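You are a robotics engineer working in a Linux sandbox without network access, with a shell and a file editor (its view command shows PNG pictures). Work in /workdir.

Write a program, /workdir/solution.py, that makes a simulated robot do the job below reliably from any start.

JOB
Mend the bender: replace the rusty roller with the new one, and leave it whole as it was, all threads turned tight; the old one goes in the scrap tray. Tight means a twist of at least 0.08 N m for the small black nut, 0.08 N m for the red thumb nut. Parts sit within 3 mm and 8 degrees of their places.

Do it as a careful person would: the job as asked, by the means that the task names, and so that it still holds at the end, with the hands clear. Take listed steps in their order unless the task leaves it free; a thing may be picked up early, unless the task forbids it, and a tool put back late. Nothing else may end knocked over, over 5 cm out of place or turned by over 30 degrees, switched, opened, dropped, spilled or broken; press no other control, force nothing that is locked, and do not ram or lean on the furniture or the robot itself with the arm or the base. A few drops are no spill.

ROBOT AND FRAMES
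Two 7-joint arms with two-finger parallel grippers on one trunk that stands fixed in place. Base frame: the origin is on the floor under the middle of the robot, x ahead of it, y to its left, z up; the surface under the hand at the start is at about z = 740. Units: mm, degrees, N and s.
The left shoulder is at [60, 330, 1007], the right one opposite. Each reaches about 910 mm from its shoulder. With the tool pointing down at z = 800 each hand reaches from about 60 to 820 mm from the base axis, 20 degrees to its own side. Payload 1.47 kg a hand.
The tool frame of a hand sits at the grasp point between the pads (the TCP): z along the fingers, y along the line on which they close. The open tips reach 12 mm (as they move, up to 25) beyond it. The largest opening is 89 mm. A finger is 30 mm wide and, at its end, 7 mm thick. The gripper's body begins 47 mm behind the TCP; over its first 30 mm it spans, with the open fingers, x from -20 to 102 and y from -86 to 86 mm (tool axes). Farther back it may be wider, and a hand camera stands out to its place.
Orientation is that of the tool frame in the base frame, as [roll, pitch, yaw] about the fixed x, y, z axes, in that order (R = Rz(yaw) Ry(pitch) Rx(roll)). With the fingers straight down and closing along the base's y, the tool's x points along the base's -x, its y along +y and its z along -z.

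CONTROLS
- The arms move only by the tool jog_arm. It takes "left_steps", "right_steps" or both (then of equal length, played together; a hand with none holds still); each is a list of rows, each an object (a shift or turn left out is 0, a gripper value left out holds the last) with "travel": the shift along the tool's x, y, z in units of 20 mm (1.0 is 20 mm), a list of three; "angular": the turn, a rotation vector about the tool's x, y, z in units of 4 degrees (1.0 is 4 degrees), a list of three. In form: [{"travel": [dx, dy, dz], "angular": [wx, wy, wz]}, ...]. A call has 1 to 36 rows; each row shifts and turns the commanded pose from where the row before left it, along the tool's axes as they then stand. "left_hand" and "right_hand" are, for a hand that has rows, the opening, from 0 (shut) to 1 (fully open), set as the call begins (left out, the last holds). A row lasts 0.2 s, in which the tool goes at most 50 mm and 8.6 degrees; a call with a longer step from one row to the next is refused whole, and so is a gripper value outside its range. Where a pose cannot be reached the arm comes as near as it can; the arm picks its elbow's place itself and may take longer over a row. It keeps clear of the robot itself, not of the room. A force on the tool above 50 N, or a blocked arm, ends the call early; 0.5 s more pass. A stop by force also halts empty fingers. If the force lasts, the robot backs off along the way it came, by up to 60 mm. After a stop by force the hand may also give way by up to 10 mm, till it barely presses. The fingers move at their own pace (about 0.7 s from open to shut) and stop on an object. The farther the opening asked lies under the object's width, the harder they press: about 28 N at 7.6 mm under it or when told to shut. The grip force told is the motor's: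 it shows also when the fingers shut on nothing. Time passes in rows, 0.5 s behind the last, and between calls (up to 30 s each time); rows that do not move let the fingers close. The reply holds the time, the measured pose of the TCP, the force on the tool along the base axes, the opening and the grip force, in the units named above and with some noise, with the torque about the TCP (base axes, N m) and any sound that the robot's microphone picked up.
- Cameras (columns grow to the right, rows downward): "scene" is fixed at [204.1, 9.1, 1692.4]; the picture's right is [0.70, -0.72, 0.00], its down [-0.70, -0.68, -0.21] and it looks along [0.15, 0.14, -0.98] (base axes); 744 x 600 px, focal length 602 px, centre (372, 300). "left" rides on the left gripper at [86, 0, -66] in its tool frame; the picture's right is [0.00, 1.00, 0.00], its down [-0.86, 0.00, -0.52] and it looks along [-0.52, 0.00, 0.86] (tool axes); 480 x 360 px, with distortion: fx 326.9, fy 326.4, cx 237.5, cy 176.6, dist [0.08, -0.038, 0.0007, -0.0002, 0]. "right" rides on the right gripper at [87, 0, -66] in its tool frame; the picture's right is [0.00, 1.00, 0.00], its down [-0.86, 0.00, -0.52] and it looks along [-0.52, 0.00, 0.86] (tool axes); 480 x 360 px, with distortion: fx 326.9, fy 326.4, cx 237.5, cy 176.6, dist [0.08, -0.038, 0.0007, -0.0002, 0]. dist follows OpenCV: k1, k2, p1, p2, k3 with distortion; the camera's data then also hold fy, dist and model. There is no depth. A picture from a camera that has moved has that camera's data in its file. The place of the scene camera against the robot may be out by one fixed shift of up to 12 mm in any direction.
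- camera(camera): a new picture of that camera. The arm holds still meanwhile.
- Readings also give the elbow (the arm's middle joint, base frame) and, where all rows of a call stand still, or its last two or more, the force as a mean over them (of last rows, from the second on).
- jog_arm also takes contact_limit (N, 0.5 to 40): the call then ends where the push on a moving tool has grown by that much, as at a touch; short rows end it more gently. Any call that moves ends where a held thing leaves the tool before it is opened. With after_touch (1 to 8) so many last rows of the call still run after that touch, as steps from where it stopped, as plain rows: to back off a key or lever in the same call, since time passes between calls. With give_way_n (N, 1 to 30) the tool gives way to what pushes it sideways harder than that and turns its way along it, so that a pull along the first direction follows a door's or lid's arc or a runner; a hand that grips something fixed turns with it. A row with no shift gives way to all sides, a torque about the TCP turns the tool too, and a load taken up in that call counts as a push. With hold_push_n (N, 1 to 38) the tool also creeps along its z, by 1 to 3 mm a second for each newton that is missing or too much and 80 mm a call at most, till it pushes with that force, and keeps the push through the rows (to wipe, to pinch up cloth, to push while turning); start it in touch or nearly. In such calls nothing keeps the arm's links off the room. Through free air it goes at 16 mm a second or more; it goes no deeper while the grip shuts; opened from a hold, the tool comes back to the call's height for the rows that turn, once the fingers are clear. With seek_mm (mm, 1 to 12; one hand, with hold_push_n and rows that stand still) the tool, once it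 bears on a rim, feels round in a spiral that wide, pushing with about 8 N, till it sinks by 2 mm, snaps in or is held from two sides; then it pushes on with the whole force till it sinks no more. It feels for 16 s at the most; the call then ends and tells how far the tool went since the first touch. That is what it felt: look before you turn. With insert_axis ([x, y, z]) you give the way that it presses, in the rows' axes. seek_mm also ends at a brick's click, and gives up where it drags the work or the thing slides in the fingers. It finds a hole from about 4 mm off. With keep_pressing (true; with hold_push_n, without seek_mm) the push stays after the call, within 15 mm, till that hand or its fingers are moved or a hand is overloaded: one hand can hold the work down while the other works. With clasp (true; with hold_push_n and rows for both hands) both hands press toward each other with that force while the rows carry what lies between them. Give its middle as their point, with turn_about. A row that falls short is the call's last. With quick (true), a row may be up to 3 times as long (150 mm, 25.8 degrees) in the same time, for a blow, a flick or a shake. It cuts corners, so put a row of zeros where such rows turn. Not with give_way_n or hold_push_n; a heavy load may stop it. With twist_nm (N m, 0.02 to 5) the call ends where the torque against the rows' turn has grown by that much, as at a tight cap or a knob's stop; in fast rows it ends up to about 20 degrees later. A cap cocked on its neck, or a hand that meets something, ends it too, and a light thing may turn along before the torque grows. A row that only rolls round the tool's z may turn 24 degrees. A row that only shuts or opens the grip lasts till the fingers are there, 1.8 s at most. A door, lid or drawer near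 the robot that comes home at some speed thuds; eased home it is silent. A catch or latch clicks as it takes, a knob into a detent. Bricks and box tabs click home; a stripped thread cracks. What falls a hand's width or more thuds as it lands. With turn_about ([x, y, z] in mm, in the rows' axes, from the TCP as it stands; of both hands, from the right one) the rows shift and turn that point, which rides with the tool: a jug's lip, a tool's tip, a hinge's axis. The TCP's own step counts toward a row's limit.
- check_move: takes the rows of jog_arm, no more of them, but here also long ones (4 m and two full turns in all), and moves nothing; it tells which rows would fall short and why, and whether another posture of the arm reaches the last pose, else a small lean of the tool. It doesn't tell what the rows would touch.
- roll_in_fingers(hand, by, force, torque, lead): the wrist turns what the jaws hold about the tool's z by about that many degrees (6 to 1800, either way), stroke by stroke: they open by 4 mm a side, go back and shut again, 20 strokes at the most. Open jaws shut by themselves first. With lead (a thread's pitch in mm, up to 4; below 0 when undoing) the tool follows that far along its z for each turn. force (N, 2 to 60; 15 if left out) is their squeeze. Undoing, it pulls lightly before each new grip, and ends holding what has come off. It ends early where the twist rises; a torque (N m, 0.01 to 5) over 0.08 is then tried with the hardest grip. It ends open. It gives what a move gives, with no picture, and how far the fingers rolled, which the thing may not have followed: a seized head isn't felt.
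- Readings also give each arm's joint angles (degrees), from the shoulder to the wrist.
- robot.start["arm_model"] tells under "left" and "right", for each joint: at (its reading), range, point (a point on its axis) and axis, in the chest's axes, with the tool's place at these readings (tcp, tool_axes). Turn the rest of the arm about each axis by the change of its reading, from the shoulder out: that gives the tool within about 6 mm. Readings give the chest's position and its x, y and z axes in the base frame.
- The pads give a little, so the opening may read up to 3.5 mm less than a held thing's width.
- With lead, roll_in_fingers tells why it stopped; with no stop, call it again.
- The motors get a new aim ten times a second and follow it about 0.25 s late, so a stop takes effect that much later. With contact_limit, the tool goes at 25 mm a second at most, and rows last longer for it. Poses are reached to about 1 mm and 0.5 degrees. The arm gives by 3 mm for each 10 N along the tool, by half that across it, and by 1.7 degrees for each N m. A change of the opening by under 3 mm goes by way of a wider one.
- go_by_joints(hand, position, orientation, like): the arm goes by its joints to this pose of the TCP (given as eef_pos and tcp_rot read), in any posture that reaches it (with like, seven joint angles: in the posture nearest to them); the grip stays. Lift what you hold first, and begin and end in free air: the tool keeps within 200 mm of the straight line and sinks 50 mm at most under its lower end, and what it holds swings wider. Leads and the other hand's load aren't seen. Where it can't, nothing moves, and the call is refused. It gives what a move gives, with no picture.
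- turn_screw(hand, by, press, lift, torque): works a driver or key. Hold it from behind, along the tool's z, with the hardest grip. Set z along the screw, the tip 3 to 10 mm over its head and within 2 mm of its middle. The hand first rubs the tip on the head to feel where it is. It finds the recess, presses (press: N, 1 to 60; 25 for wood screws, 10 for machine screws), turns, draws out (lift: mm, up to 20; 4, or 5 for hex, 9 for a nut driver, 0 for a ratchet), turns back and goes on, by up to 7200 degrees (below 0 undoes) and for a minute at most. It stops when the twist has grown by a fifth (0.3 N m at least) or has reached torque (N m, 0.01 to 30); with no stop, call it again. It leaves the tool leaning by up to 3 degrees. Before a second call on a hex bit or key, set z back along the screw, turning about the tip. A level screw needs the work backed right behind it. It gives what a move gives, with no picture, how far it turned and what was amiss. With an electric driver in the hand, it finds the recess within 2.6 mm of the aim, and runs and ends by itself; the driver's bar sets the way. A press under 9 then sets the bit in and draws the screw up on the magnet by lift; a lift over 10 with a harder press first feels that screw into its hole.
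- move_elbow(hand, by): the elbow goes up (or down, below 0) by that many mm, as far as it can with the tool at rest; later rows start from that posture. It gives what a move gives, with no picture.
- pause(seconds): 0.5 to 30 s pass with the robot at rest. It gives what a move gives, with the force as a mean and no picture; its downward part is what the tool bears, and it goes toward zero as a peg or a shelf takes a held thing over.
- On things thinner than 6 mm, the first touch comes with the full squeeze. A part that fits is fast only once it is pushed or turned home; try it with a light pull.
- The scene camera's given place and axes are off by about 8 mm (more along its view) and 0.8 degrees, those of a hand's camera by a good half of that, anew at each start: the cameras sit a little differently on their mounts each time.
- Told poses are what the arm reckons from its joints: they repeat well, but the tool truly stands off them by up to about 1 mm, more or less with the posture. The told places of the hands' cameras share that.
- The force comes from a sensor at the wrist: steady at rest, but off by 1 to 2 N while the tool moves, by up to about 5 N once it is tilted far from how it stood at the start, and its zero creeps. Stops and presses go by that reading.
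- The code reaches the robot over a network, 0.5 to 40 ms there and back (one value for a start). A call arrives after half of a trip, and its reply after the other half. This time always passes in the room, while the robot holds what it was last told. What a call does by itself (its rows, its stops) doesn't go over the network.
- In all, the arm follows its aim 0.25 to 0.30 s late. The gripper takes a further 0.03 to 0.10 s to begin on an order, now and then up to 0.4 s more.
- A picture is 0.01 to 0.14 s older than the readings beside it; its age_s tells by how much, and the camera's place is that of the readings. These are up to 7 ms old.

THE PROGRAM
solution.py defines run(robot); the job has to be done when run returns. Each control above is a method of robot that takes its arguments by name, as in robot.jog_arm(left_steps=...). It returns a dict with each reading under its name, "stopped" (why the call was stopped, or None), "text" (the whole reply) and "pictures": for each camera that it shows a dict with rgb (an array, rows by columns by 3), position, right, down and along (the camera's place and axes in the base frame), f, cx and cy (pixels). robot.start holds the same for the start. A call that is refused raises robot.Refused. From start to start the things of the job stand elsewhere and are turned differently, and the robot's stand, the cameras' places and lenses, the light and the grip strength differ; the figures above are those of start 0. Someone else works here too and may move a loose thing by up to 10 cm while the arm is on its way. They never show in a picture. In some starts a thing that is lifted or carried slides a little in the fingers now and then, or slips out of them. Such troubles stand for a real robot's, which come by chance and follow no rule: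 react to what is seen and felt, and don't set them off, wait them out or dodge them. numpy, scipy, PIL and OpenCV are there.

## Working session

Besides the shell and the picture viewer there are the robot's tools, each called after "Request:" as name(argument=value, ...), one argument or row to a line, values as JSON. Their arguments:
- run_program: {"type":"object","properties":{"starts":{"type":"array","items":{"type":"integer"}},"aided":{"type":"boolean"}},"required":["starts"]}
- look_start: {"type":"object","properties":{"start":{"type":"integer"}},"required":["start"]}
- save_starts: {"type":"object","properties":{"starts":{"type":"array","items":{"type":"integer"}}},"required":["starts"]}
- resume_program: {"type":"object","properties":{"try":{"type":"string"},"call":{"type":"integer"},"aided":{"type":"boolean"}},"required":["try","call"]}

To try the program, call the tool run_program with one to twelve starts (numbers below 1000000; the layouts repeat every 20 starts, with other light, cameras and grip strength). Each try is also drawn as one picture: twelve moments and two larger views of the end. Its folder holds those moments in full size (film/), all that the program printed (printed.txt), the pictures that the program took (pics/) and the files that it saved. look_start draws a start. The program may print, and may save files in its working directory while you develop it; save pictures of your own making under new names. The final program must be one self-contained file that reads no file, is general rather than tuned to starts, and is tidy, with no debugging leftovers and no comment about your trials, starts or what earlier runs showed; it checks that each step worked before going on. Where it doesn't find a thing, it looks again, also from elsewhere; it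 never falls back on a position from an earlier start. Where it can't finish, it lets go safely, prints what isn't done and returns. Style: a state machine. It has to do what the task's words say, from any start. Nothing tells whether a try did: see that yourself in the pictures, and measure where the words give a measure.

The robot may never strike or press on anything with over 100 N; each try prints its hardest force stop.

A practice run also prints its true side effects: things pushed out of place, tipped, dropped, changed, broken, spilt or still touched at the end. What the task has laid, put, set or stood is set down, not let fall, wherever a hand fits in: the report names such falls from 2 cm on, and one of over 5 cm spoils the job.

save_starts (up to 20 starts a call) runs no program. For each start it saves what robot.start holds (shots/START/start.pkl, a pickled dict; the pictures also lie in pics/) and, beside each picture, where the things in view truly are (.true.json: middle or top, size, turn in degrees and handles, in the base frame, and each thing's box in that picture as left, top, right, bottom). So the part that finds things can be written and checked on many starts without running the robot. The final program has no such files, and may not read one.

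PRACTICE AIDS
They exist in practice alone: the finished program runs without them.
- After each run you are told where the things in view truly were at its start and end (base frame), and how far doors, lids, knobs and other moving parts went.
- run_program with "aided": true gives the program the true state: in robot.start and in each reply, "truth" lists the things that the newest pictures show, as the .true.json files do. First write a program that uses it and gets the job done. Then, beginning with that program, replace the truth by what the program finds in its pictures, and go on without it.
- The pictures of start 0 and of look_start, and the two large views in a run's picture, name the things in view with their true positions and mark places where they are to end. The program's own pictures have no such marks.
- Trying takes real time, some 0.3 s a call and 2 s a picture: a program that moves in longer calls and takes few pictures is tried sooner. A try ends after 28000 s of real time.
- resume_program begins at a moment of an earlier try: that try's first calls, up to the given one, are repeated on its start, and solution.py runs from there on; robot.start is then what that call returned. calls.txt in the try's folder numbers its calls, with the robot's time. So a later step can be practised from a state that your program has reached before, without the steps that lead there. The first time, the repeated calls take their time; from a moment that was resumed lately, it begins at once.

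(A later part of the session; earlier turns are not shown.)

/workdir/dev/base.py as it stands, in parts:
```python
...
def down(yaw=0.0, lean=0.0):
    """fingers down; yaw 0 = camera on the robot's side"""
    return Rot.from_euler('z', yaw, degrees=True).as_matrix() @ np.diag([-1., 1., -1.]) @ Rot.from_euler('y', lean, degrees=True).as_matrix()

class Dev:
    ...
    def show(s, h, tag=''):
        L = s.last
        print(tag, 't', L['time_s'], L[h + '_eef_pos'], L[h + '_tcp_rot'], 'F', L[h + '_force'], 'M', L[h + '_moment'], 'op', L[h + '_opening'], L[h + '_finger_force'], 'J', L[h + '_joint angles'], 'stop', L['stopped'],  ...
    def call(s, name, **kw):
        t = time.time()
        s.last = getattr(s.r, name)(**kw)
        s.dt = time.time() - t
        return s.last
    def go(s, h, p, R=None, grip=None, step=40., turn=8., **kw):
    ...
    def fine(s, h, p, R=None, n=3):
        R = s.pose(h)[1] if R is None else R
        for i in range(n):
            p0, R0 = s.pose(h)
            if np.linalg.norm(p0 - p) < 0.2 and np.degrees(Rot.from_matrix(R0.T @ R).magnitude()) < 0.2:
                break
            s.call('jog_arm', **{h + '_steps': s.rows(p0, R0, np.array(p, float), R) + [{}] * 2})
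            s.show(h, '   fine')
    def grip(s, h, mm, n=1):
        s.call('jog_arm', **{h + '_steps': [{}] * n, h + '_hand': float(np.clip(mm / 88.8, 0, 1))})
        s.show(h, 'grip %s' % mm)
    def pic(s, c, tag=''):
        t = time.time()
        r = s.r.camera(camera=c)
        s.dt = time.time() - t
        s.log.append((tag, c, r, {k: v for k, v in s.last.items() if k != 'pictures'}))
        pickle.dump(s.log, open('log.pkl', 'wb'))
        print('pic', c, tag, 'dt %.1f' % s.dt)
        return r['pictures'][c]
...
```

Request:
resume_program(
  try="runs/005_start0",
  call=66,
  aided=true,
)

```text
start 0: the program ran to its end; ended at 344 s after 92 calls; force stops 0; side effects: none; picture: runs/006_start0/film.png
truly, at the start (base frame, mm): new roller middle [392.0, -86.0, 758.0], turned -131.0 degrees; brass guide roller middle [426.0, 103.0, 767.0], turned -90.0 degrees; brass guide roller middle [426.0, 37.0, 767.0], turned -90.0 degrees; crank middle [403.0, 35.0, 805.0], turned -90.0 degrees; white spacer middle [403.0, 70.0, 802.0], turned -90.0 degrees; small black nut middle [426.0, 103.0, 779.0], turned -90.0 degrees; small black nut middle [426.0, 37.0, 779.0], turned -90.0 degrees; red thumb nut middle [403.0, 70.0, 813.0], turned -90.0 degrees; rusty roller middle [403.0, 70.0, 778.0], turned -90.0 degrees; scrap top [349.0, 266.0, 744.0], turned -125.0 degrees; scrap tray middle [349.0, 266.0, 754.0], turned -125.0 degrees; pick carton middle [403.0, -240.0, 749.0], turned -82.0 degrees; knob carton middle [483.0, -250.0, 752.0], turned -96.0 degrees; pickup carton middle [568.0, -240.0, 753.0], turned -86.0 degrees; wax tin middle [323.0, -250.0, 749.0], turned -90.0 degrees; bender leaflet middle [700.0, 191.0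, 873.0], turned -84.0 degrees
truly, at the end (base frame, mm): new roller middle [392.0, -86.0, 758.0], turned -131.0 degrees; brass guide roller middle [426.0, 103.0, 767.0], turned -90.0 degrees; brass guide roller middle [426.0, 37.0, 767.0], turned -90.0 degrees; crank middle [310.0, -9.0, 760.0], turned -90.0 degrees; white spacer middle [501.0, 19.0, 745.0], turned 51.0 degrees; small black nut middle [426.0, 103.0, 779.0], turned -90.0 degrees; small black nut middle [426.0, 37.0, 779.0], turned -90.0 degrees; red thumb nut middle [501.0, -30.0, 746.0], turned -90.0 degrees; rusty roller middle [471.0, -120.0, 758.0], turned -90.0 degrees; scrap top [349.0, 266.0, 744.0], turned -125.0 degrees; scrap tray middle [349.0, 266.0, 754.0], turned -125.0 degrees; bender leaflet middle [700.0, 191.0, 873.0], turned -84.0 degrees; knob carton middle [483.0, -250.0, 752.0], turned -96.0 degrees; pickup carton middle [568.0, -240.0, 753.0], turned -86.0 degrees
truly, parts that move: blue card box inner wall turns from 90 (shut) to 0 (open) degrees: 0 at the start, 0 to 0 on the way, 0 at the end; blue card box wall top turns from 90 (shut) to 0 (open) degrees: 0 at the start, 0 to 0 on the way, 0 at the end; blue card box front wall turns from 90 (shut) to 0 (open) degrees: -0 at the start, -0 to -0 on the way, -0 at the end; blue card box left front ear turns from 90 (shut) to 0 (open) degrees: -0 at the start, -0 to -0 on the way, -0 at the end
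[0.0, -0.07, 0.0] op 14.1 26.6 J [2.0, 16.6, 24.8, 130.1, -11.5, 35.3, -144.7] stop stopped in row 9 (right hand): the force on the tool changed by as much as was asked; the commanded pose now lies on the row's line, as far along as the tool got []
grip 30 t 334.5 [470.7, -119.9, 791.8] [179.7, -0.1, -180.0] F [-0.4, 0.0, 0.0] M [0.01, -0.06, 0.0] op 29.6 0.0 J [2.0, 16.6, 24.8, 130.1, -11.5, 35.2, -144.7] stop None []
pic right put dt 0.5
[('new roller', [392.0, -86.0, 758.0], -131.0, 0, [740.0, 776.0]), ('crank', [310.0, -9.0, 760.0], -90.0, 0, [740.0, 781.0]), ('red thumb nut', [501.0, -30.0, 746.0], -90.0, 0, [740.0, 753.0]), ('rusty roller', [471.0, -120.0, 758.0], -90.0, 0, [740.0, 776.0])]
go [ 470 -120  827] dt 0.5 t 335.3 [468.5, -120.4, 826.7] [-179.9, 0.2, 179.9] F [-0.3, -0.3, -0.1] M [0.04, -0.06, 0.0] op 29.6 0.1 J [0.8, 11.4, 26.6, 129.8, -8.2, 40.2, -146.7] stop None []
pic right put dt 0.4
[('new roller', [392.0, -86.0, 758.0], -131.0, 0, [740.0, 776.0]), ('crank', [310.0, -9.0, 760.0], -90.0, 0, [740.0, 781.0]), ('white spacer', [501.0, 19.0, 745.0], 51.0, 0, [740.0, 750.0]), ('red thumb nut', [501.0, -30.0, 746.0], -90.0, 0, [740.0, 753.0]), ('rusty roller', [471.0, -120.0, 758.0], -90.0, 0, [740.0, 776.0])]
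go [ 470 -120  880] dt 0.7 t 336.3 [470.9, -119.7, 879.9] [-179.9, -0.2, -180.0] F [-0.8, -0.1, -0.4] M [0.02, -0.09, 0.0] op 29.6 0.0 J [-0.3, 5.7, 27.8, 126.2, -3.5, 49.1, -150.3] stop None []
go [411.5  70.  852.4] dt 1.3 t 338.1 [413.0, 70.1, 852.6] [179.9, -0.1, 179.9] F [0.2, -0.2, -0.2] M [0.03, 0.02, 0.01] op 29.6 0.0 J [18.9, 22.9, 32.4, 110.9, -15.5, 50.5, -120.6] stop None []
pic right post dt 0.5
go [384.3  70.  850.2] dt 0.7 t 339.5 [383.4, 70.4, 850.1] [179.7, 25.0, -179.9] F [-0.8, 0.9, -0.7] M [-0.1, -0.17, -0.06] op 29.6 0.0 J [32.0, 12.7, 24.8, 127.5, -47.9, 35.5, -86.2] stop None []
pic right post side dt 0.5
go [403  70 880] dt 0.7 t 341.1 [402.8, 69.6, 880.4] [-179.6, 0.2, 179.9] F [-0.1, -0.2, 0.0] M [0.03, -0.02, 0.01] op 29.6 0.1 J [20.2, 18.8, 32.0, 111.0, -12.7, 53.8, -121.5] stop None []
go [442.5  70.  839.1] dt 0.9 t 342.5 [442.3, 71.0, 839.3] [179.8, -31.1, -179.9] F [0.7, 0.1, 0.8] M [0.01, 0.05, 0.0] op 29.6 0.1 J [17.4, 48.6, 31.8, 75.0, -1.9, 84.5, -134.8] stop None []
pic right post top dt 0.5
go [403  70 900] dt 0.9 t 344.0 [403.3, 69.0, 899.5] [-180.0, -0.1, 179.9] F [-0.3, 0.2, -0.1] M [-0.01, -0.06, 0.0] op 29.6 0.0 J [18.8, 17.3, 33.2, 109.7, -11.2, 56.3, -122.7] stop None []
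pic scene  dt 0.8
```

```bash
cd /workdir; grep -E "grip|^\[" runs/006_start0/printed.txt | cut -c1-260 | sed 's/J \[.*//' | head -50; ls runs/006_start0/pics | head -30 | tr '\n' ' '; python3 - <<'EOF'
import pickle
from PIL import Image, ImageDraw
L=pickle.load(open('runs/006_start0/log.pkl','rb'))
ims=[]
for i,(tag,c,r,last) in enumerate(L):
    if c=='scene': continue
    im=Image.fromarray(r['pictures'][c]['rgb']).crop((90,60,390,360)).resize((400,400),Image.LANCZOS)
    ImageDraw.Draw(im).text((3,3),f'{i} {tag}',fill=(0,255,255))
    ims.append(im)
W=Image.new('RGB',(400*5,400*3))
for i,im in enumerate(ims[:15]): W.paste(im,((i%5)*400,(i//5)*400))
W.save('v/a.png')
W=Image.new('RGB',(400*5,400*3))
for i,im in enumerate(ims[15:30]): W.paste(im,((i%5)*400,(i//5)*400))
W.save('v/b.png')
EOF
```

```text
[('crank', [403.0, 35.0, 805.0], -90.0, 4, [781.0, 829.0]), ('white spacer', [403.0, 70.0, 802.0], 48.0, 4, [796.0, 808.0]), ('red thumb nut', [403.0, 70.0, 849.0], -29.0, 1, [843.0, 856.0]), ('rusty roller', [403.0, 70.0, 778.0], -90.0, 0, [760.0, 796.0])]
grip 45 t 258.9 [499.8, -29.8, 767.3] [-179.8, 0.1, -179.9] F [-0.3, 0.2, -0.3] M [-0.02, -0.05, 0.01] op 45.1 0.0 
[('crank', [403.0, 35.0, 805.0], -90.0, 4, [781.0, 829.0]), ('red thumb nut', [501.0, -30.0, 746.0], -90.0, 0, [740.0, 753.0]), ('rusty roller', [403.0, 70.0, 778.0], -90.0, 0, [760.0, 796.0])]
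[('crank', [403.0, 35.0, 805.0], -90.0, 4, [781.0, 829.0]), ('red thumb nut', [501.0, -30.0, 746.0], -90.0, 0, [740.0, 753.0]), ('rusty roller', [403.0, 70.0, 778.0], -90.0, 0, [760.0, 796.0])]
[('new roller', [392.0, -86.0, 758.0], -131.0, 0, [740.0, 776.0]), ('crank', [403.0, 35.0, 805.0], -90.0, 4, [781.0, 829.0]), ('white spacer', [403.0, 70.0, 802.0], 48.0, 4, [796.0, 808.0]), ('red thumb nut', [501.0, -30.0, 746.0], -90.0, 0, [740.0, 753.0]), (
grip 15 t 272.0 [402.9, 70.6, 823.5] [180.0, 0.0, 89.8] F [-0.4, -0.3, -0.1] M [0.03, -0.06, 0.0] op 21.8 21.6 
pic right spacer gripped dt 0.5
[('new roller', [392.0, -86.0, 758.0], -131.0, 0, [740.0, 776.0]), ('crank', [403.0, 35.0, 805.0], -90.0, 4, [781.0, 829.0]), ('white spacer', [403.0, 70.0, 802.0], 51.0, 4, [796.0, 808.0]), ('red thumb nut', [501.0, -30.0, 746.0], -90.0, 0, [740.0, 753.0]), (
[('new roller', [392.0, -86.0, 758.0], -131.0, 0, [740.0, 776.0]), ('crank', [403.0, 35.0, 805.0], -90.0, 4, [781.0, 829.0]), ('white spacer', [403.0, 69.0, 840.0], 51.0, 4, [834.0, 846.0]), ('red thumb nut', [501.0, -30.0, 746.0], -90.0, 0, [740.0, 753.0]), (
grip 40 t 280.4 [500.8, 19.7, 766.4] [-179.8, 0.1, 89.9] F [-0.1, -0.2, -0.1] M [0.03, -0.02, 0.0] op 40.0 0.0 
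[('crank', [403.0, 35.0, 805.0], -90.0, 4, [781.0, 829.0]), ('white spacer', [501.0, 19.0, 745.0], 51.0, 0, [740.0, 750.0]), ('red thumb nut', [501.0, -30.0, 746.0], -90.0, 0, [740.0, 753.0]), ('rusty roller', [403.0, 70.0, 778.0], -90.0, 0, [760.0, 796.0])]
[('new roller', [392.0, -86.0, 758.0], -131.0, 0, [740.0, 776.0]), ('crank', [403.0, 35.0, 805.0], -90.0, 4, [781.0, 829.0]), ('white spacer', [501.0, 19.0, 745.0], 51.0, 0, [740.0, 750.0]), ('red thumb nut', [501.0, -30.0, 746.0], -90.0, 0, [740.0, 753.0]), (
[('new roller', [392.0, -86.0, 758.0], -131.0, 0, [740.0, 776.0]), ('crank', [403.0, 35.0, 805.0], -90.0, 4, [781.0, 829.0]), ('white spacer', [501.0, 19.0, 745.0], 51.0, 0, [740.0, 750.0]), ('red thumb nut', [501.0, -30.0, 746.0], -90.0, 0, [740.0, 753.0]), (
grip 15 t 295.1 [402.4, 45.1, 810.7] [180.0, -0.6, 90.3] F [-0.4, 0.0, -0.2] M [0.02, -0.03, 0.0] op 25.9 27.5 
pic right crank gripped dt 0.6
[('new roller', [392.0, -86.0, 758.0], -131.0, 0, [740.0, 776.0]), ('crank', [403.0, 35.0, 805.0], -90.0, 4, [781.0, 829.0]), ('white spacer', [501.0, 19.0, 745.0], 51.0, 0, [740.0, 750.0]), ('red thumb nut', [501.0, -30.0, 746.0], -90.0, 0, [740.0, 753.0]), (
[('crank', [403.0, 35.0, 854.0], -90.0, 4, [830.0, 878.0]), ('white spacer', [501.0, 19.0, 745.0], 51.0, 0, [740.0, 750.0]), ('red thumb nut', [501.0, -30.0, 746.0], -90.0, 0, [740.0, 753.0]), ('rusty roller', [403.0, 70.0, 778.0], -90.0, 0, [760.0, 796.0])]
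grip 45 t 304.0 [310.4, 0.1, 769.0] [180.0, 0.2, 90.0] F [-0.2, -0.2, -0.3] M [0.03, -0.04, 0.0] op 45.1 0.1 
[('new roller', [392.0, -86.0, 758.0], -131.0, 0, [740.0, 776.0]), ('crank', [310.0, -9.0, 760.0], -90.0, 0, [740.0, 781.0]), ('red thumb nut', [501.0, -30.0, 746.0], -90.0, 0, [740.0, 753.0]), ('rusty roller', [403.0, 70.0, 778.0], -90.0, 0, [760.0, 796.0])]
[('new roller', [392.0, -86.0, 758.0], -131.0, 0, [740.0, 776.0]), ('crank', [310.0, -9.0, 760.0], -90.0, 0, [740.0, 781.0]), ('red thumb nut', [501.0, -30.0, 746.0], -90.0, 0, [740.0, 753.0]), ('rusty roller', [403.0, 70.0, 778.0], -90.0, 0, [760.0, 796.0])]
[('crank', [310.0, -9.0, 760.0], -90.0, 0, [740.0, 781.0]), ('red thumb nut', [501.0, -30.0, 746.0], -90.0, 0, [740.0, 753.0]), ('rusty roller', [403.0, 70.0, 778.0], -90.0, 0, [760.0, 796.0])]
grip 5 t 322.9 [402.4, 69.7, 811.7] [-179.9, 0.2, -179.6] F [-0.1, 0.2, -0.2] M [0.0, -0.05, 0.0] op 14.1 26.0 
pic right roller gripped dt 0.5
[('crank', [310.0, -9.0, 760.0], -90.0, 0, [740.0, 781.0]), ('white spacer', [501.0, 19.0, 745.0], 51.0, 0, [740.0, 750.0]), ('red thumb nut', [501.0, -30.0, 746.0], -90.0, 0, [740.0, 753.0]), ('rusty roller', [403.0, 70.0, 778.0], -90.0, 0, [760.0, 796.0])]
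[('new roller', [392.0, -86.0, 758.0], -131.0, 0, [740.0, 776.0]), ('crank', [310.0, -9.0, 760.0], -90.0, 0, [740.0, 781.0]), ('white spacer', [501.0, 19.0, 745.0], 51.0, 0, [740.0, 750.0]), ('red thumb nut', [501.0, -30.0, 746.0], -90.0, 0, [740.0, 753.0]), (
grip 30 t 334.5 [470.7, -119.9, 791.8] [179.7, -0.1, -180.0] F [-0.4, 0.0, 0.0] M [0.01, -0.06, 0.0] op 29.6 0.0 
[('new roller', [392.0, -86.0, 758.0], -131.0, 0, [740.0, 776.0]), ('crank', [310.0, -9.0, 760.0], -90.0, 0, [740.0, 781.0]), ('red thumb nut', [501.0, -30.0, 746.0], -90.0, 0, [740.0, 753.0]), ('rusty roller', [471.0, -120.0, 758.0], -90.0, 0, [740.0, 776.0])
[('new roller', [392.0, -86.0, 758.0], -131.0, 0, [740.0, 776.0]), ('crank', [310.0, -9.0, 760.0], -90.0, 0, [740.0, 781.0]), ('white spacer', [501.0, 19.0, 745.0], 51.0, 0, [740.0, 750.0]), ('red thumb nut', [501.0, -30.0, 746.0], -90.0, 0, [740.0, 753.0]), (
083_right.json 083_right.png 089_right.json 089_right.png 091_right.json 091_right.png 094_right.json 094_right.png 096_right.json 096_right.png 103_right.json 103_right.png 105_right.json 105_right.png 107_right.json 107_right.png 112_right.json 112_right.png 115_right.json 115_right.png 118_right.json 118_right.png 120_right.json 120_right.png 126_right.json 126_right.png 128_right.json 128_right.png 131_right.json 131_right.png 
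```

View /workdir/v/a.png

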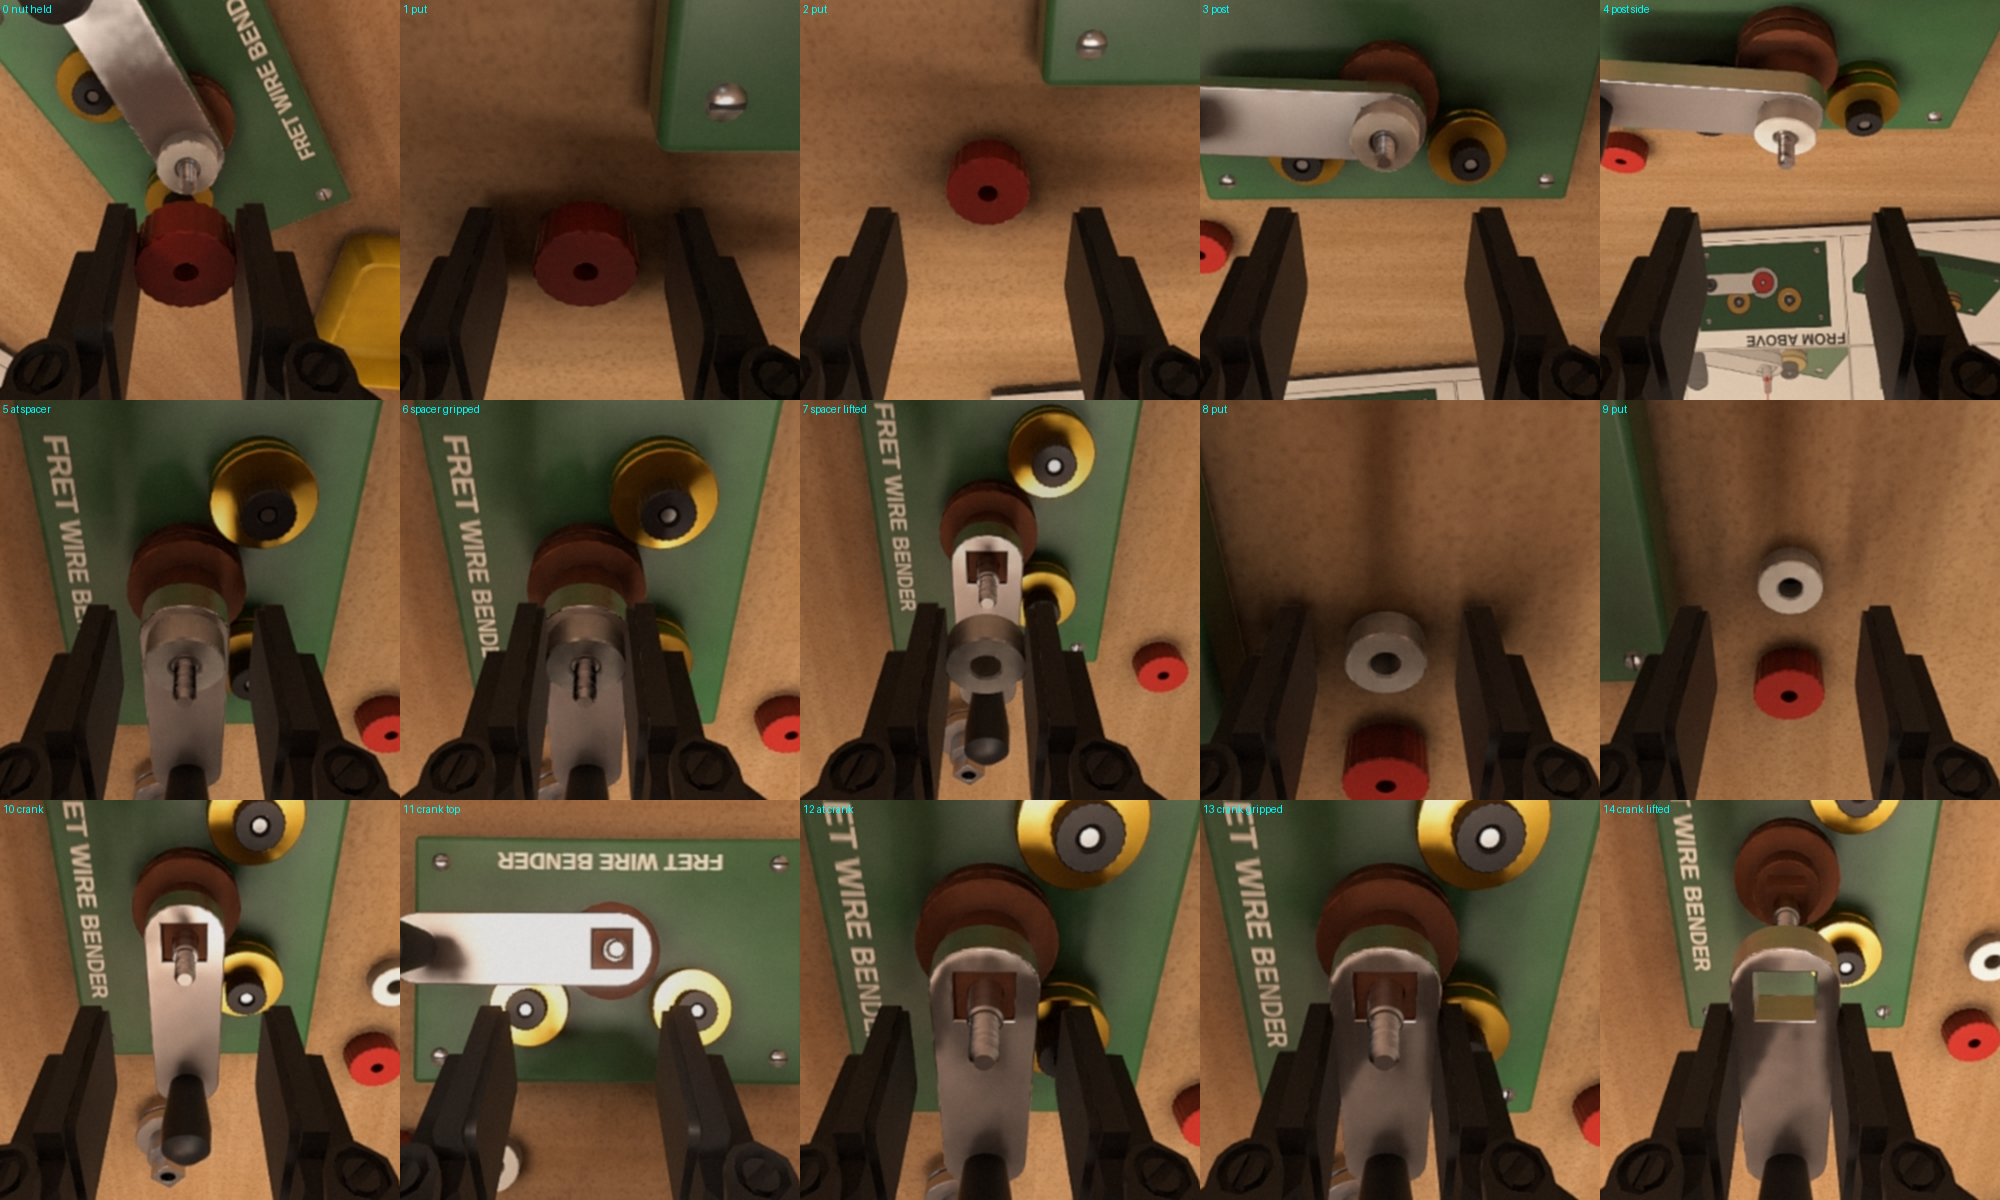

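View /workdir/v/b.png

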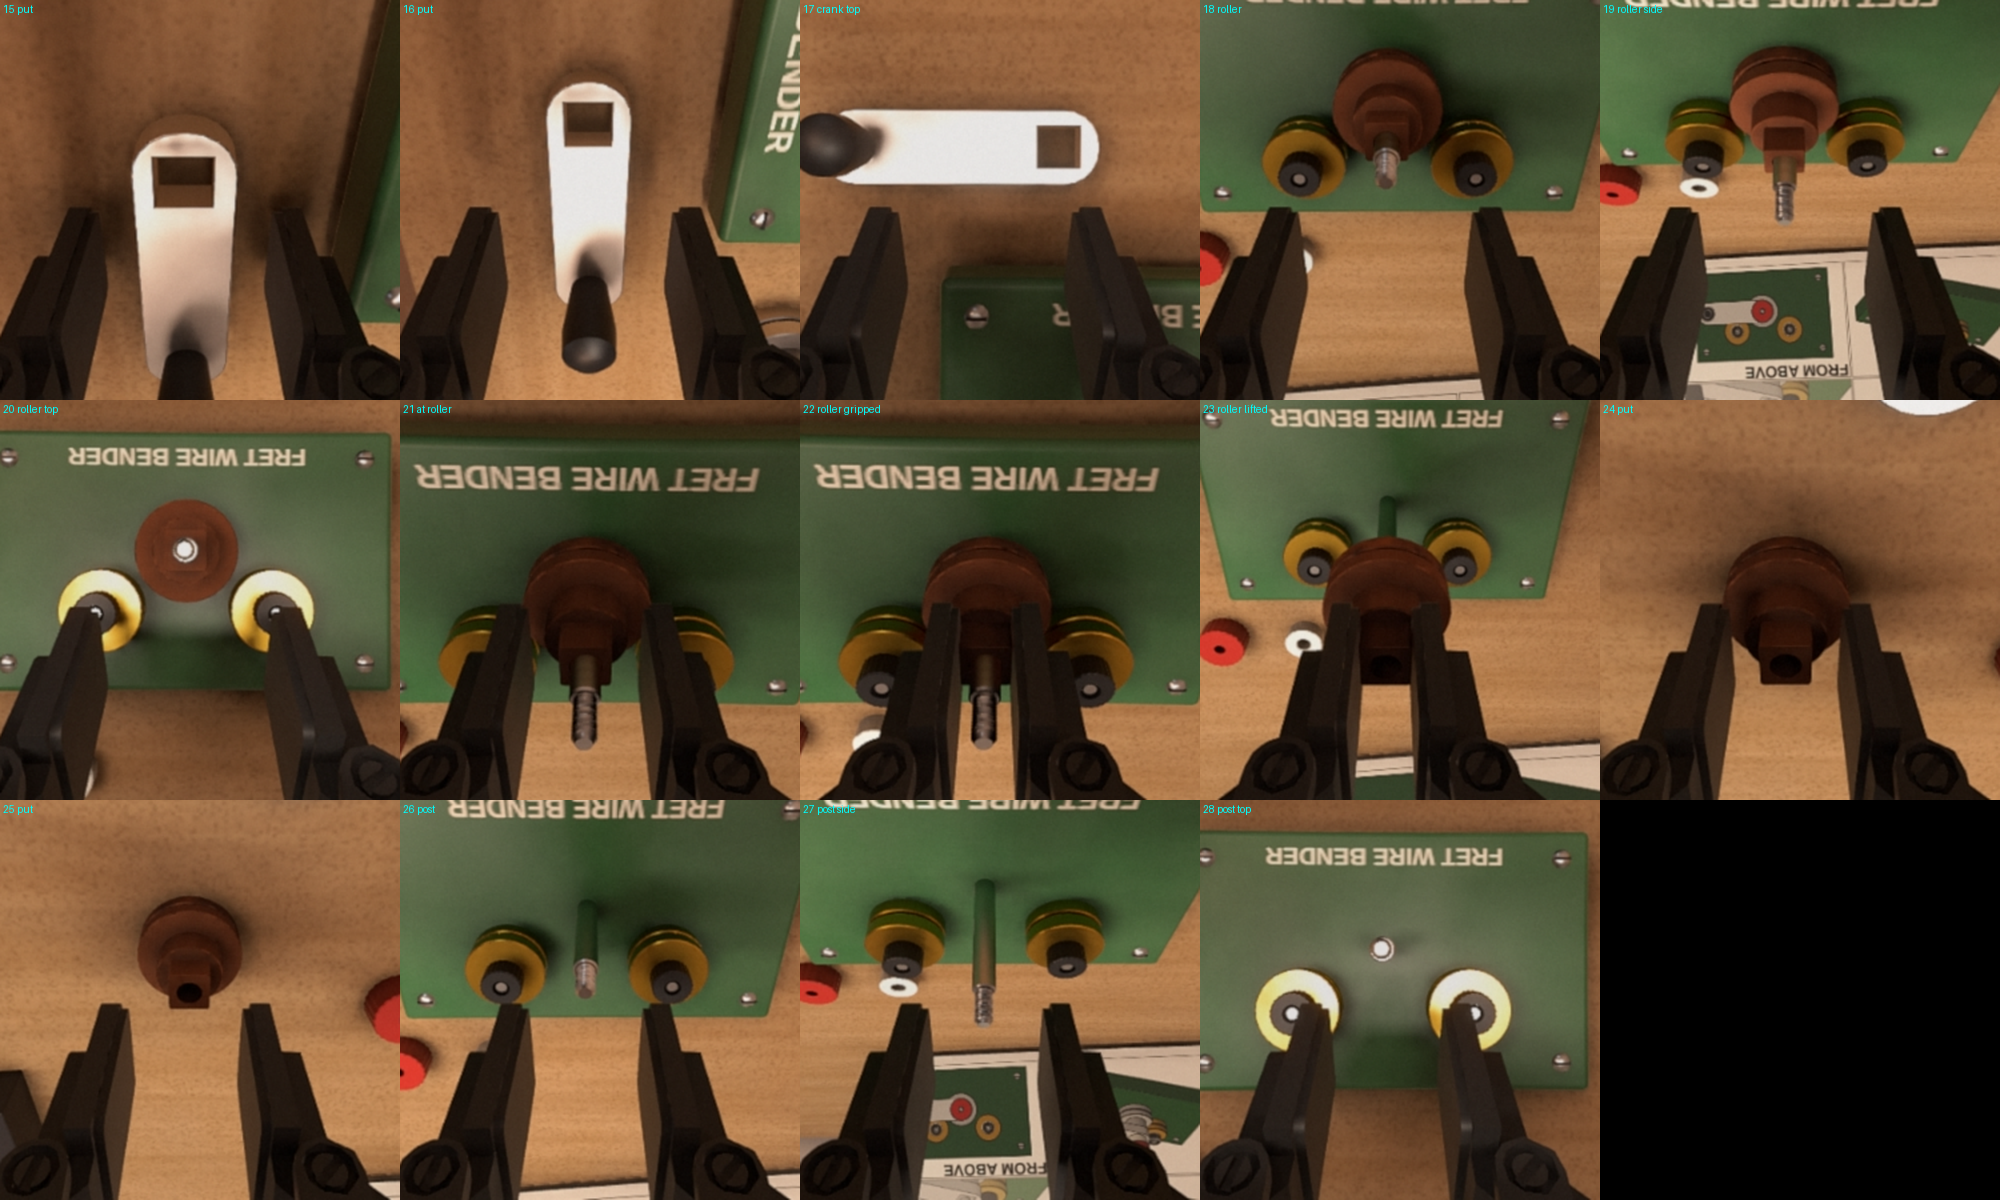

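```bash
cd /workdir; tail -2 runs/006_start0/calls.txt; cat > dev/e5.py <<'EOF'
def run(robot):
    d = Dev(robot)
    h = 'right'
    D = down(0); Q = down(-90)
    d.go(h, [403, 70, 870], Q)
    def step(v, a=(0, 0, 0), n=0):
        d.call('jog_arm', right_steps=[{'travel': [x / 20 for x in v], 'angular': [x / 4 for x in a]}] + [{}] * n)
        L = d.last
        print(v, L['time_s'], L['right_eef_pos'], L['right_tcp_rot'], L['right_joint angles'])
    for v, n in (((0.2, 0, 0), 8), ((-0.2, 0, 0), 8), ((0, 0.2, 0), 8), ((0, -0.2, 0), 8), ((0, 0, 0.2), 8), ((0, 0, -0.2), 8), ((0, 0, 3), 6), ((0, 0, -3), 6), ((3, 0, 0), 4), ((-3, 0, 0), 4)):
        for i in range(n):
            step(v)
    # black nut
    R = down(-35)
    d.go(h, [426, 103, 860], R, grip=25 / 88.8)
    d.go(h, [426, 103, 815], R)
    d.fine(h, [426, 103, 802], R)
    d.pic(h)
    d.grip(h, 0)
    d.pic(h)
    for i in range(12):
        d.call('jog_arm', right_steps=[{'angular': [0, 0, 0.25]}, {}, {}])
        d.show(h, 'twist')
        if abs(d.last['right_moment'][2]) > 0.11:
            break
    r = robot.camera(camera=h)
    print([(t['name'], t['centre'], t['yaw']) for t in r['truth'] if 'black' in t['name']])
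    d.grip(h, 25)
    d.go(h, [426, 103, 880], R)
EOF
cat dev/base.py dev/e5.py > solution.py
```

```text
157 344.0 s jog_arm
158 344.1 s camera
```

Request:
resume_program(
  try="runs/006_start0",
  call=157,
  aided=true,
)

```text
start 0: the program ran to its end; ended at 415 s after 84 calls; force stops 0; side effects: none; picture: runs/007_start0/film.png
truly, at the start (base frame, mm): new roller middle [392.0, -86.0, 758.0], turned -131.0 degrees; brass guide roller middle [426.0, 103.0, 767.0], turned -90.0 degrees; brass guide roller middle [426.0, 37.0, 767.0], turned -90.0 degrees; crank middle [403.0, 35.0, 805.0], turned -90.0 degrees; white spacer middle [403.0, 70.0, 802.0], turned -90.0 degrees; small black nut middle [426.0, 103.0, 779.0], turned -90.0 degrees; small black nut middle [426.0, 37.0, 779.0], turned -90.0 degrees; red thumb nut middle [403.0, 70.0, 813.0], turned -90.0 degrees; rusty roller middle [403.0, 70.0, 778.0], turned -90.0 degrees; scrap top [349.0, 266.0, 744.0], turned -125.0 degrees; scrap tray middle [349.0, 266.0, 754.0], turned -125.0 degrees; pick carton middle [403.0, -240.0, 749.0], turned -82.0 degrees; knob carton middle [483.0, -250.0, 752.0], turned -96.0 degrees; pickup carton middle [568.0, -240.0, 753.0], turned -86.0 degrees; wax tin middle [323.0, -250.0, 749.0], turned -90.0 degrees; bender leaflet middle [700.0, 191.0, 873.0], turned -84.0 degrees
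truly, at the end (base frame, mm): new roller middle [392.0, -86.0, 758.0], turned -131.0 degrees; brass guide roller middle [426.0, 103.0, 767.0], turned -90.0 degrees; brass guide roller middle [426.0, 37.0, 767.0], turned -90.0 degrees; crank middle [310.0, -9.0, 760.0], turned -90.0 degrees; white spacer middle [501.0, 19.0, 745.0], turned 51.0 degrees; small black nut middle [426.0, 103.0, 779.0], turned -90.0 degrees; small black nut middle [426.0, 37.0, 779.0], turned -90.0 degrees; red thumb nut middle [501.0, -30.0, 746.0], turned -90.0 degrees; rusty roller middle [471.0, -120.0, 758.0], turned -90.0 degrees; scrap top [349.0, 266.0, 744.0], turned -125.0 degrees; scrap tray middle [349.0, 266.0, 754.0], turned -125.0 degrees; bender leaflet middle [700.0, 191.0, 873.0], turned -84.0 degrees; knob carton middle [483.0, -250.0, 752.0], turned -96.0 degrees; wax tin middle [323.0, -250.0, 749.0], turned -90.0 degrees; pickup carton middle [568.0, -240.0, 753.0], turned -86.0 degrees
truly, parts that move: blue card box inner wall turns from 90 (shut) to 0 (open) degrees: 0 at the start, 0 to 0 on the way, 0 at the end; blue card box wall top turns from 90 (shut) to 0 (open) degrees: 0 at the start, 0 to 0 on the way, 0 at the end; blue card box front wall turns from 90 (shut) to 0 (open) degrees: -0 at the start, -0 to -0 on the way, -0 at the end; blue card box left front ear turns from 90 (shut) to 0 (open) degrees: -0 at the start, -0 to -0 on the way, -0 at the end
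, 19.1, 20.9, 110.6, -8.7, 51.9, -34.2]
(-3, 0, 0) 399.1 [403.5, 73.0, 869.5] [-180.0, 0.1, 90.1] [30.4, 18.7, 20.9, 111.1, -8.5, 51.7, -34.5]
(-3, 0, 0) 399.9 [403.5, 70.4, 869.5] [-180.0, 0.1, 90.1] [30.1, 18.3, 20.9, 111.7, -8.4, 51.5, -34.8]
go [426 103 860] dt 1.4 t 401.8 [425.5, 103.2, 860.2] [180.0, 0.1, 144.9] F [0.1, 0.1, -0.1] M [-0.01, 0.0, 0.0] op 24.8 0.0 J [26.8, 27.3, 26.6, 101.8, -14.8, 54.4, -85.3] stop None []
go [426 103 815] dt 0.7 t 403.0 [426.0, 102.6, 814.4] [180.0, 0.1, 144.8] F [-0.6, 0.3, -0.3] M [-0.05, -0.09, -0.01] op 24.8 0.0 J [27.7, 31.5, 25.2, 103.6, -17.4, 48.7, -83.6] stop None []
   fine t 404.1 [426.1, 103.4, 802.2] [-180.0, 0.1, 145.3] F [-0.3, 0.1, 0.1] M [-0.01, -0.05, 0.0] op 24.8 0.0 J [28.0, 32.8, 24.8, 103.8, -18.2, 47.2, -83.5] stop None []
   fine t 405.3 [426.2, 103.3, 802.1] [179.9, -0.4, 144.8] F [0.0, -0.1, 0.2] M [0.02, 0.0, 0.0] op 24.8 0.0 J [27.7, 32.8, 25.0, 103.9, -17.7, 47.0, -83.5] stop None []
   fine t 406.5 [426.3, 103.0, 802.0] [-180.0, 0.1, 144.8] F [-0.2, 0.1, 0.0] M [-0.01, -0.03, 0.0] op 24.8 0.0 J [28.0, 32.8, 24.7, 103.9, -18.1, 47.2, -83.1] stop None []
pic right  dt 0.5
grip 0 t 407.5 [426.1, 102.7, 801.9] [-180.0, 0.2, 145.1] F [-0.2, -0.6, 0.1] M [0.04, -0.05, 0.03] op 15.5 28.2 J [27.9, 32.7, 24.8, 104.1, -18.2, 47.1, -83.3] stop None []
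pic right  dt 0.5
twist t 408.7 [426.1, 102.6, 801.9] [179.9, 0.2, 144.3] F [0.0, 0.1, 0.1] M [-0.01, -0.02, 0.06] op 15.5 28.3 J [28.1, 32.6, 24.6, 104.2, -18.2, 46.9, -82.5] stop None []
twist t 409.9 [426.1, 102.6, 801.9] [179.9, 0.2, 143.4] F [-0.2, 0.2, 0.0] M [0.0, -0.04, 0.06] op 15.5 28.1 J [28.2, 32.6, 24.4, 104.2, -18.0, 46.9, -81.7] stop None []
twist t 411.1 [426.1, 102.6, 801.8] [179.9, 0.2, 142.3] F [-0.4, -0.2, 0.0] M [0.03, -0.06, 0.07] op 15.9 27.9 J [28.4, 32.5, 24.2, 104.2, -17.9, 46.9, -80.7] stop None []
twist t 412.2 [426.1, 102.6, 801.8] [179.8, 0.2, 141.6] F [-0.3, -0.3, 0.0] M [0.03, -0.06, 0.16] op 15.9 28.0 J [28.5, 32.5, 24.1, 104.3, -17.8, 46.8, -80.0] stop None []
[('small black nut', [426.0, 103.0, 779.0], -91.0), ('small black nut', [426.0, 37.0, 779.0], -90.0)]
grip 25 t 413.3 [426.1, 102.6, 801.8] [179.8, 0.2, 141.1] F [-0.2, -0.1, -0.1] M [0.01, -0.03, 0.0] op 24.8 0.1 J [28.6, 32.5, 24.0, 104.3, -17.7, 46.8, -79.6] stop None []
go [426 103 880] dt 0.8 t 414.6 [426.4, 103.2, 879.8] [-179.9, -0.1, 145.0] F [-0.1, -0.2, -0.1] M [0.01, -0.02, 0.0] op 24.8 0.1 J [15.3, 29.5, 40.8, 100.0, -22.0, 58.9, -80.9] stop None []
```

```bash
cd /workdir; head -70 runs/007_start0/printed.txt | cut -c1-150
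```

```text
go [403  70 870] dt 1.6 t 347.0 [403.9, 70.2, 869.6] [180.0, 0.2, 89.9] F [-0.2, -0.1, -0.1] M [0.02, -0.04, 0.0] op 29.6 0.0 J [30.3, 18.3, 20.7, 111
(0.2, 0, 0) 347.8 [403.6, 70.3, 869.4] [179.9, 0.1, 90.1] [30.3, 18.3, 20.7, 111.7, -8.3, 51.5, -34.8]
(0.2, 0, 0) 348.6 [403.5, 70.4, 869.4] [179.9, 0.1, 90.1] [30.3, 18.3, 20.7, 111.7, -8.3, 51.5, -34.8]
(0.2, 0, 0) 349.4 [403.5, 70.4, 869.4] [179.9, 0.1, 90.1] [30.3, 18.3, 20.7, 111.7, -8.3, 51.5, -34.8]
(0.2, 0, 0) 350.1 [403.5, 70.4, 869.4] [179.9, 0.1, 90.1] [30.3, 18.3, 20.7, 111.7, -8.3, 51.5, -34.8]
(0.2, 0, 0) 350.9 [403.5, 71.8, 869.5] [179.9, 0.2, 90.1] [30.4, 18.5, 20.7, 111.4, -8.4, 51.6, -34.7]
(0.2, 0, 0) 351.7 [403.6, 71.7, 869.5] [179.9, 0.1, 90.1] [30.4, 18.5, 20.7, 111.4, -8.4, 51.6, -34.7]
(0.2, 0, 0) 352.5 [403.6, 71.7, 869.5] [179.9, 0.1, 90.1] [30.4, 18.5, 20.7, 111.4, -8.4, 51.6, -34.7]
(0.2, 0, 0) 353.2 [403.6, 71.7, 869.5] [179.9, 0.1, 90.1] [30.4, 18.5, 20.7, 111.4, -8.4, 51.6, -34.7]
(-0.2, 0, 0) 354.0 [403.6, 71.7, 869.5] [179.9, 0.1, 90.1] [30.4, 18.5, 20.7, 111.4, -8.4, 51.6, -34.7]
(-0.2, 0, 0) 354.8 [403.6, 71.7, 869.5] [179.9, 0.1, 90.1] [30.4, 18.5, 20.7, 111.4, -8.4, 51.6, -34.7]
(-0.2, 0, 0) 355.6 [403.6, 71.7, 869.5] [179.9, 0.1, 90.1] [30.4, 18.5, 20.7, 111.4, -8.4, 51.6, -34.7]
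(-0.2, 0, 0) 356.4 [403.6, 71.7, 869.5] [179.9, 0.1, 90.1] [30.4, 18.5, 20.7, 111.4, -8.4, 51.6, -34.7]
(-0.2, 0, 0) 357.1 [403.4, 70.3, 869.4] [179.9, 0.1, 90.1] [30.2, 18.3, 20.7, 111.7, -8.3, 51.5, -34.9]
(-0.2, 0, 0) 357.9 [403.3, 70.4, 869.4] [179.9, 0.1, 90.1] [30.3, 18.3, 20.7, 111.6, -8.3, 51.5, -34.8]
(-0.2, 0, 0) 358.7 [403.3, 70.4, 869.4] [179.9, 0.1, 90.1] [30.3, 18.3, 20.7, 111.6, -8.3, 51.5, -34.8]
(-0.2, 0, 0) 359.4 [403.3, 70.4, 869.4] [179.9, 0.1, 90.1] [30.3, 18.3, 20.7, 111.6, -8.3, 51.5, -34.8]
(0, 0.2, 0) 360.2 [403.3, 70.4, 869.4] [179.9, 0.1, 90.1] [30.3, 18.3, 20.7, 111.6, -8.3, 51.5, -34.8]
(0, 0.2, 0) 361.0 [403.3, 70.4, 869.4] [179.9, 0.1, 90.1] [30.3, 18.3, 20.7, 111.6, -8.3, 51.5, -34.8]
(0, 0.2, 0) 361.8 [403.4, 70.4, 869.4] [179.9, 0.1, 90.1] [30.3, 18.3, 20.7, 111.6, -8.3, 51.5, -34.8]
(0, 0.2, 0) 362.6 [403.3, 70.4, 869.4] [179.9, 0.1, 90.1] [30.3, 18.3, 20.7, 111.6, -8.3, 51.5, -34.8]
(0, 0.2, 0) 363.3 [405.0, 70.2, 869.4] [179.9, 0.1, 90.1] [30.2, 18.5, 20.7, 111.4, -8.4, 51.6, -34.9]
(0, 0.2, 0) 364.1 [404.9, 70.3, 869.4] [179.9, 0.1, 90.1] [30.2, 18.4, 20.7, 111.4, -8.4, 51.6, -34.9]
(0, 0.2, 0) 364.9 [404.9, 70.3, 869.4] [179.9, 0.1, 90.1] [30.2, 18.4, 20.7, 111.4, -8.4, 51.6, -34.9]
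(0, 0.2, 0) 365.7 [404.9, 70.3, 869.4] [179.9, 0.1, 90.1] [30.2, 18.4, 20.7, 111.4, -8.4, 51.6, -34.9]
(0, -0.2, 0) 366.4 [404.9, 70.3, 869.4] [179.9, 0.1, 90.1] [30.2, 18.4, 20.7, 111.4, -8.4, 51.6, -34.9]
(0, -0.2, 0) 367.2 [404.9, 70.3, 869.4] [179.9, 0.1, 90.1] [30.2, 18.4, 20.7, 111.4, -8.4, 51.6, -34.9]
(0, -0.2, 0) 368.0 [404.9, 70.3, 869.4] [179.9, 0.1, 90.1] [30.2, 18.4, 20.7, 111.4, -8.4, 51.6, -34.9]
(0, -0.2, 0) 368.8 [404.9, 70.3, 869.4] [179.9, 0.1, 90.1] [30.2, 18.4, 20.7, 111.4, -8.4, 51.6, -34.9]
(0, -0.2, 0) 369.6 [403.1, 70.4, 869.5] [179.9, 0.1, 90.1] [30.3, 18.3, 20.7, 111.7, -8.3, 51.5, -34.8]
(0, -0.2, 0) 370.3 [403.2, 70.2, 869.5] [179.9, 0.1, 90.1] [30.2, 18.3, 20.7, 111.6, -8.3, 51.5, -34.8]
(0, -0.2, 0) 371.1 [403.1, 70.3, 869.4] [179.9, 0.1, 90.1] [30.3, 18.3, 20.7, 111.6, -8.3, 51.5, -34.8]
(0, -0.2, 0) 371.9 [403.2, 70.2, 869.5] [179.9, 0.1, 90.1] [30.2, 18.3, 20.7, 111.6, -8.3, 51.5, -34.8]
(0, 0, 0.2) 372.7 [403.2, 70.3, 869.5] [179.9, 0.1, 90.1] [30.3, 18.3, 20.7, 111.6, -8.3, 51.5, -34.8]
(0, 0, 0.2) 373.4 [403.2, 70.2, 869.5] [179.9, 0.1, 90.1] [30.2, 18.3, 20.7, 111.6, -8.3, 51.5, -34.8]
(0, 0, 0.2) 374.2 [403.6, 70.2, 868.5] [179.9, 0.2, 90.1] [30.3, 18.4, 20.7, 111.7, -8.4, 51.4, -34.8]
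(0, 0, 0.2) 375.0 [403.5, 70.2, 868.4] [179.9, 0.1, 90.1] [30.3, 18.4, 20.7, 111.7, -8.4, 51.4, -34.8]
(0, 0, 0.2) 375.8 [403.5, 70.3, 868.5] [179.9, 0.1, 90.1] [30.3, 18.4, 20.7, 111.7, -8.4, 51.4, -34.8]
(0, 0, 0.2) 376.6 [403.6, 70.3, 868.5] [179.9, 0.1, 90.1] [30.3, 18.4, 20.7, 111.7, -8.4, 51.4, -34.8]
(0, 0, 0.2) 377.3 [403.6, 70.3, 868.5] [179.9, 0.1, 90.1] [30.3, 18.4, 20.7, 111.7, -8.4, 51.4, -34.8]
(0, 0, 0.2) 378.1 [403.4, 70.3, 867.7] [179.9, 0.2, 90.1] [30.3, 18.5, 20.7, 111.8, -8.4, 51.3, -34.8]
(0, 0, -0.2) 378.9 [403.7, 70.3, 868.3] [179.9, 0.1, 90.1] [30.3, 18.4, 20.7, 111.7, -8.4, 51.4, -34.8]
(0, 0, -0.2) 379.7 [403.7, 70.3, 868.3] [179.9, 0.1, 90.1] [30.3, 18.4, 20.7, 111.7, -8.4, 51.4, -34.8]
(0, 0, -0.2) 380.4 [403.7, 70.3, 868.3] [179.9, 0.1, 90.1] [30.3, 18.4, 20.7, 111.7, -8.4, 51.4, -34.8]
(0, 0, -0.2) 381.2 [403.7, 70.3, 868.3] [179.9, 0.1, 90.1] [30.3, 18.4, 20.7, 111.7, -8.4, 51.4, -34.8]
(0, 0, -0.2) 382.0 [403.7, 70.3, 868.3] [179.9, 0.1, 90.1] [30.3, 18.4, 20.7, 111.7, -8.4, 51.4, -34.8]
(0, 0, -0.2) 382.8 [403.7, 70.4, 869.4] [179.9, 0.1, 90.1] [30.2, 18.3, 20.7, 111.7, -8.3, 51.5, -34.8]
(0, 0, -0.2) 383.5 [403.6, 70.2, 869.1] [179.9, 0.1, 90.1] [30.2, 18.3, 20.7, 111.7, -8.3, 51.5, -34.8]
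(0, 0, -0.2) 384.3 [403.6, 70.3, 869.2] [179.9, 0.1, 90.1] [30.2, 18.3, 20.7, 111.7, -8.3, 51.5, -34.8]
(0, 0, 3) 385.1 [403.5, 70.4, 866.2] [179.9, 0.2, 90.1] [30.3, 18.6, 20.7, 111.8, -8.5, 51.1, -34.7]
(0, 0, 3) 385.9 [403.5, 70.3, 863.8] [-180.0, 0.2, 90.1] [30.3, 18.8, 20.6, 112.0, -8.6, 50.8, -34.7]
(0, 0, 3) 386.6 [403.7, 70.2, 860.5] [-180.0, 0.2, 90.1] [30.4, 19.1, 20.6, 112.2, -8.8, 50.3, -34.6]
(0, 0, 3) 387.4 [403.6, 69.9, 857.4] [-180.0, 0.2, 90.1] [30.4, 19.4, 20.5, 112.3, -8.9, 49.9, -34.5]
(0, 0, 3) 388.2 [403.4, 70.2, 854.3] [-180.0, 0.2, 90.1] [30.4, 19.7, 20.4, 112.5, -9.1, 49.5, -34.4]
(0, 0, 3) 389.0 [403.5, 70.1, 851.3] [-180.0, 0.2, 90.1] [30.5, 20.0, 20.4, 112.6, -9.2, 49.0, -34.2]
(0, 0, -3) 389.8 [403.4, 70.0, 854.7] [179.9, 0.1, 90.1] [30.4, 19.6, 20.5, 112.5, -9.1, 49.4, -34.4]
(0, 0, -3) 390.5 [403.8, 70.3, 857.3] [179.9, 0.1, 90.1] [30.4, 19.4, 20.5, 112.3, -9.0, 49.8, -34.4]
(0, 0, -3) 391.3 [404.1, 70.7, 860.8] [179.9, 0.1, 90.1] [30.3, 19.1, 20.6, 112.1, -8.8, 50.3, -34.6]
(0, 0, -3) 392.1 [403.9, 70.3, 863.6] [179.9, 0.1, 90.1] [30.3, 18.9, 20.7, 111.9, -8.7, 50.7, -34.7]
(0, 0, -3) 392.9 [403.7, 70.1, 866.5] [179.9, 0.1, 90.1] [30.2, 18.6, 20.7, 111.8, -8.5, 51.1, -34.8]
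(0, 0, -3) 393.6 [403.4, 70.0, 869.8] [179.9, 0.1, 90.1] [30.1, 18.2, 20.8, 111.7, -8.3, 51.5, -34.9]
(3, 0, 0) 394.4 [403.7, 73.0, 869.7] [179.9, 0.2, 90.1] [30.4, 18.7, 20.8, 111.1, -8.5, 51.8, -34.6]
(3, 0, 0) 395.2 [403.7, 76.1, 869.8] [179.9, 0.1, 90.1] [30.7, 19.1, 20.9, 110.5, -8.7, 52.0, -34.2]
(3, 0, 0) 396.0 [403.5, 79.0, 869.7] [-180.0, 0.2, 90.1] [30.9, 19.5, 20.9, 109.9, -8.8, 52.2, -33.9]
(3, 0, 0) 396.8 [403.6, 82.3, 869.5] [-180.0, 0.2, 90.1] [31.2, 20.0, 20.9, 109.3, -9.0, 52.4, -33.6]
(-3, 0, 0) 397.5 [403.7, 79.6, 869.6] [179.9, 0.1, 90.1] [30.9, 19.6, 20.9, 109.9, -8.9, 52.1, -33.9]
(-3, 0, 0) 398.3 [403.4, 76.2, 869.4] [179.9, 0.1, 90.1] [30.6, 19.1, 20.9, 110.6, -8.7, 51.9, -34.2]
(-3, 0, 0) 399.1 [403.5, 73.0, 869.5] [-180.0, 0.1, 90.1] [30.4, 18.7, 20.9, 111.1, -8.5, 51.7, -34.5]
(-3, 0, 0) 399.9 [403.5, 70.4, 869.5] [-180.0, 0.1, 90.1] [30.1, 18.3, 20.9, 111.7, -8.4, 51.5, -34.8]
go [426 103 860] dt 1.4 t 401.8 [425.5, 103.2, 860.2] [180.0, 0.1, 144.9] F [0.1, 0.1, -0.1] M [-0.01, 0.0, 0.0] op 24.8 0.0 J [26.8, 27.3, 26.6, 101.
```

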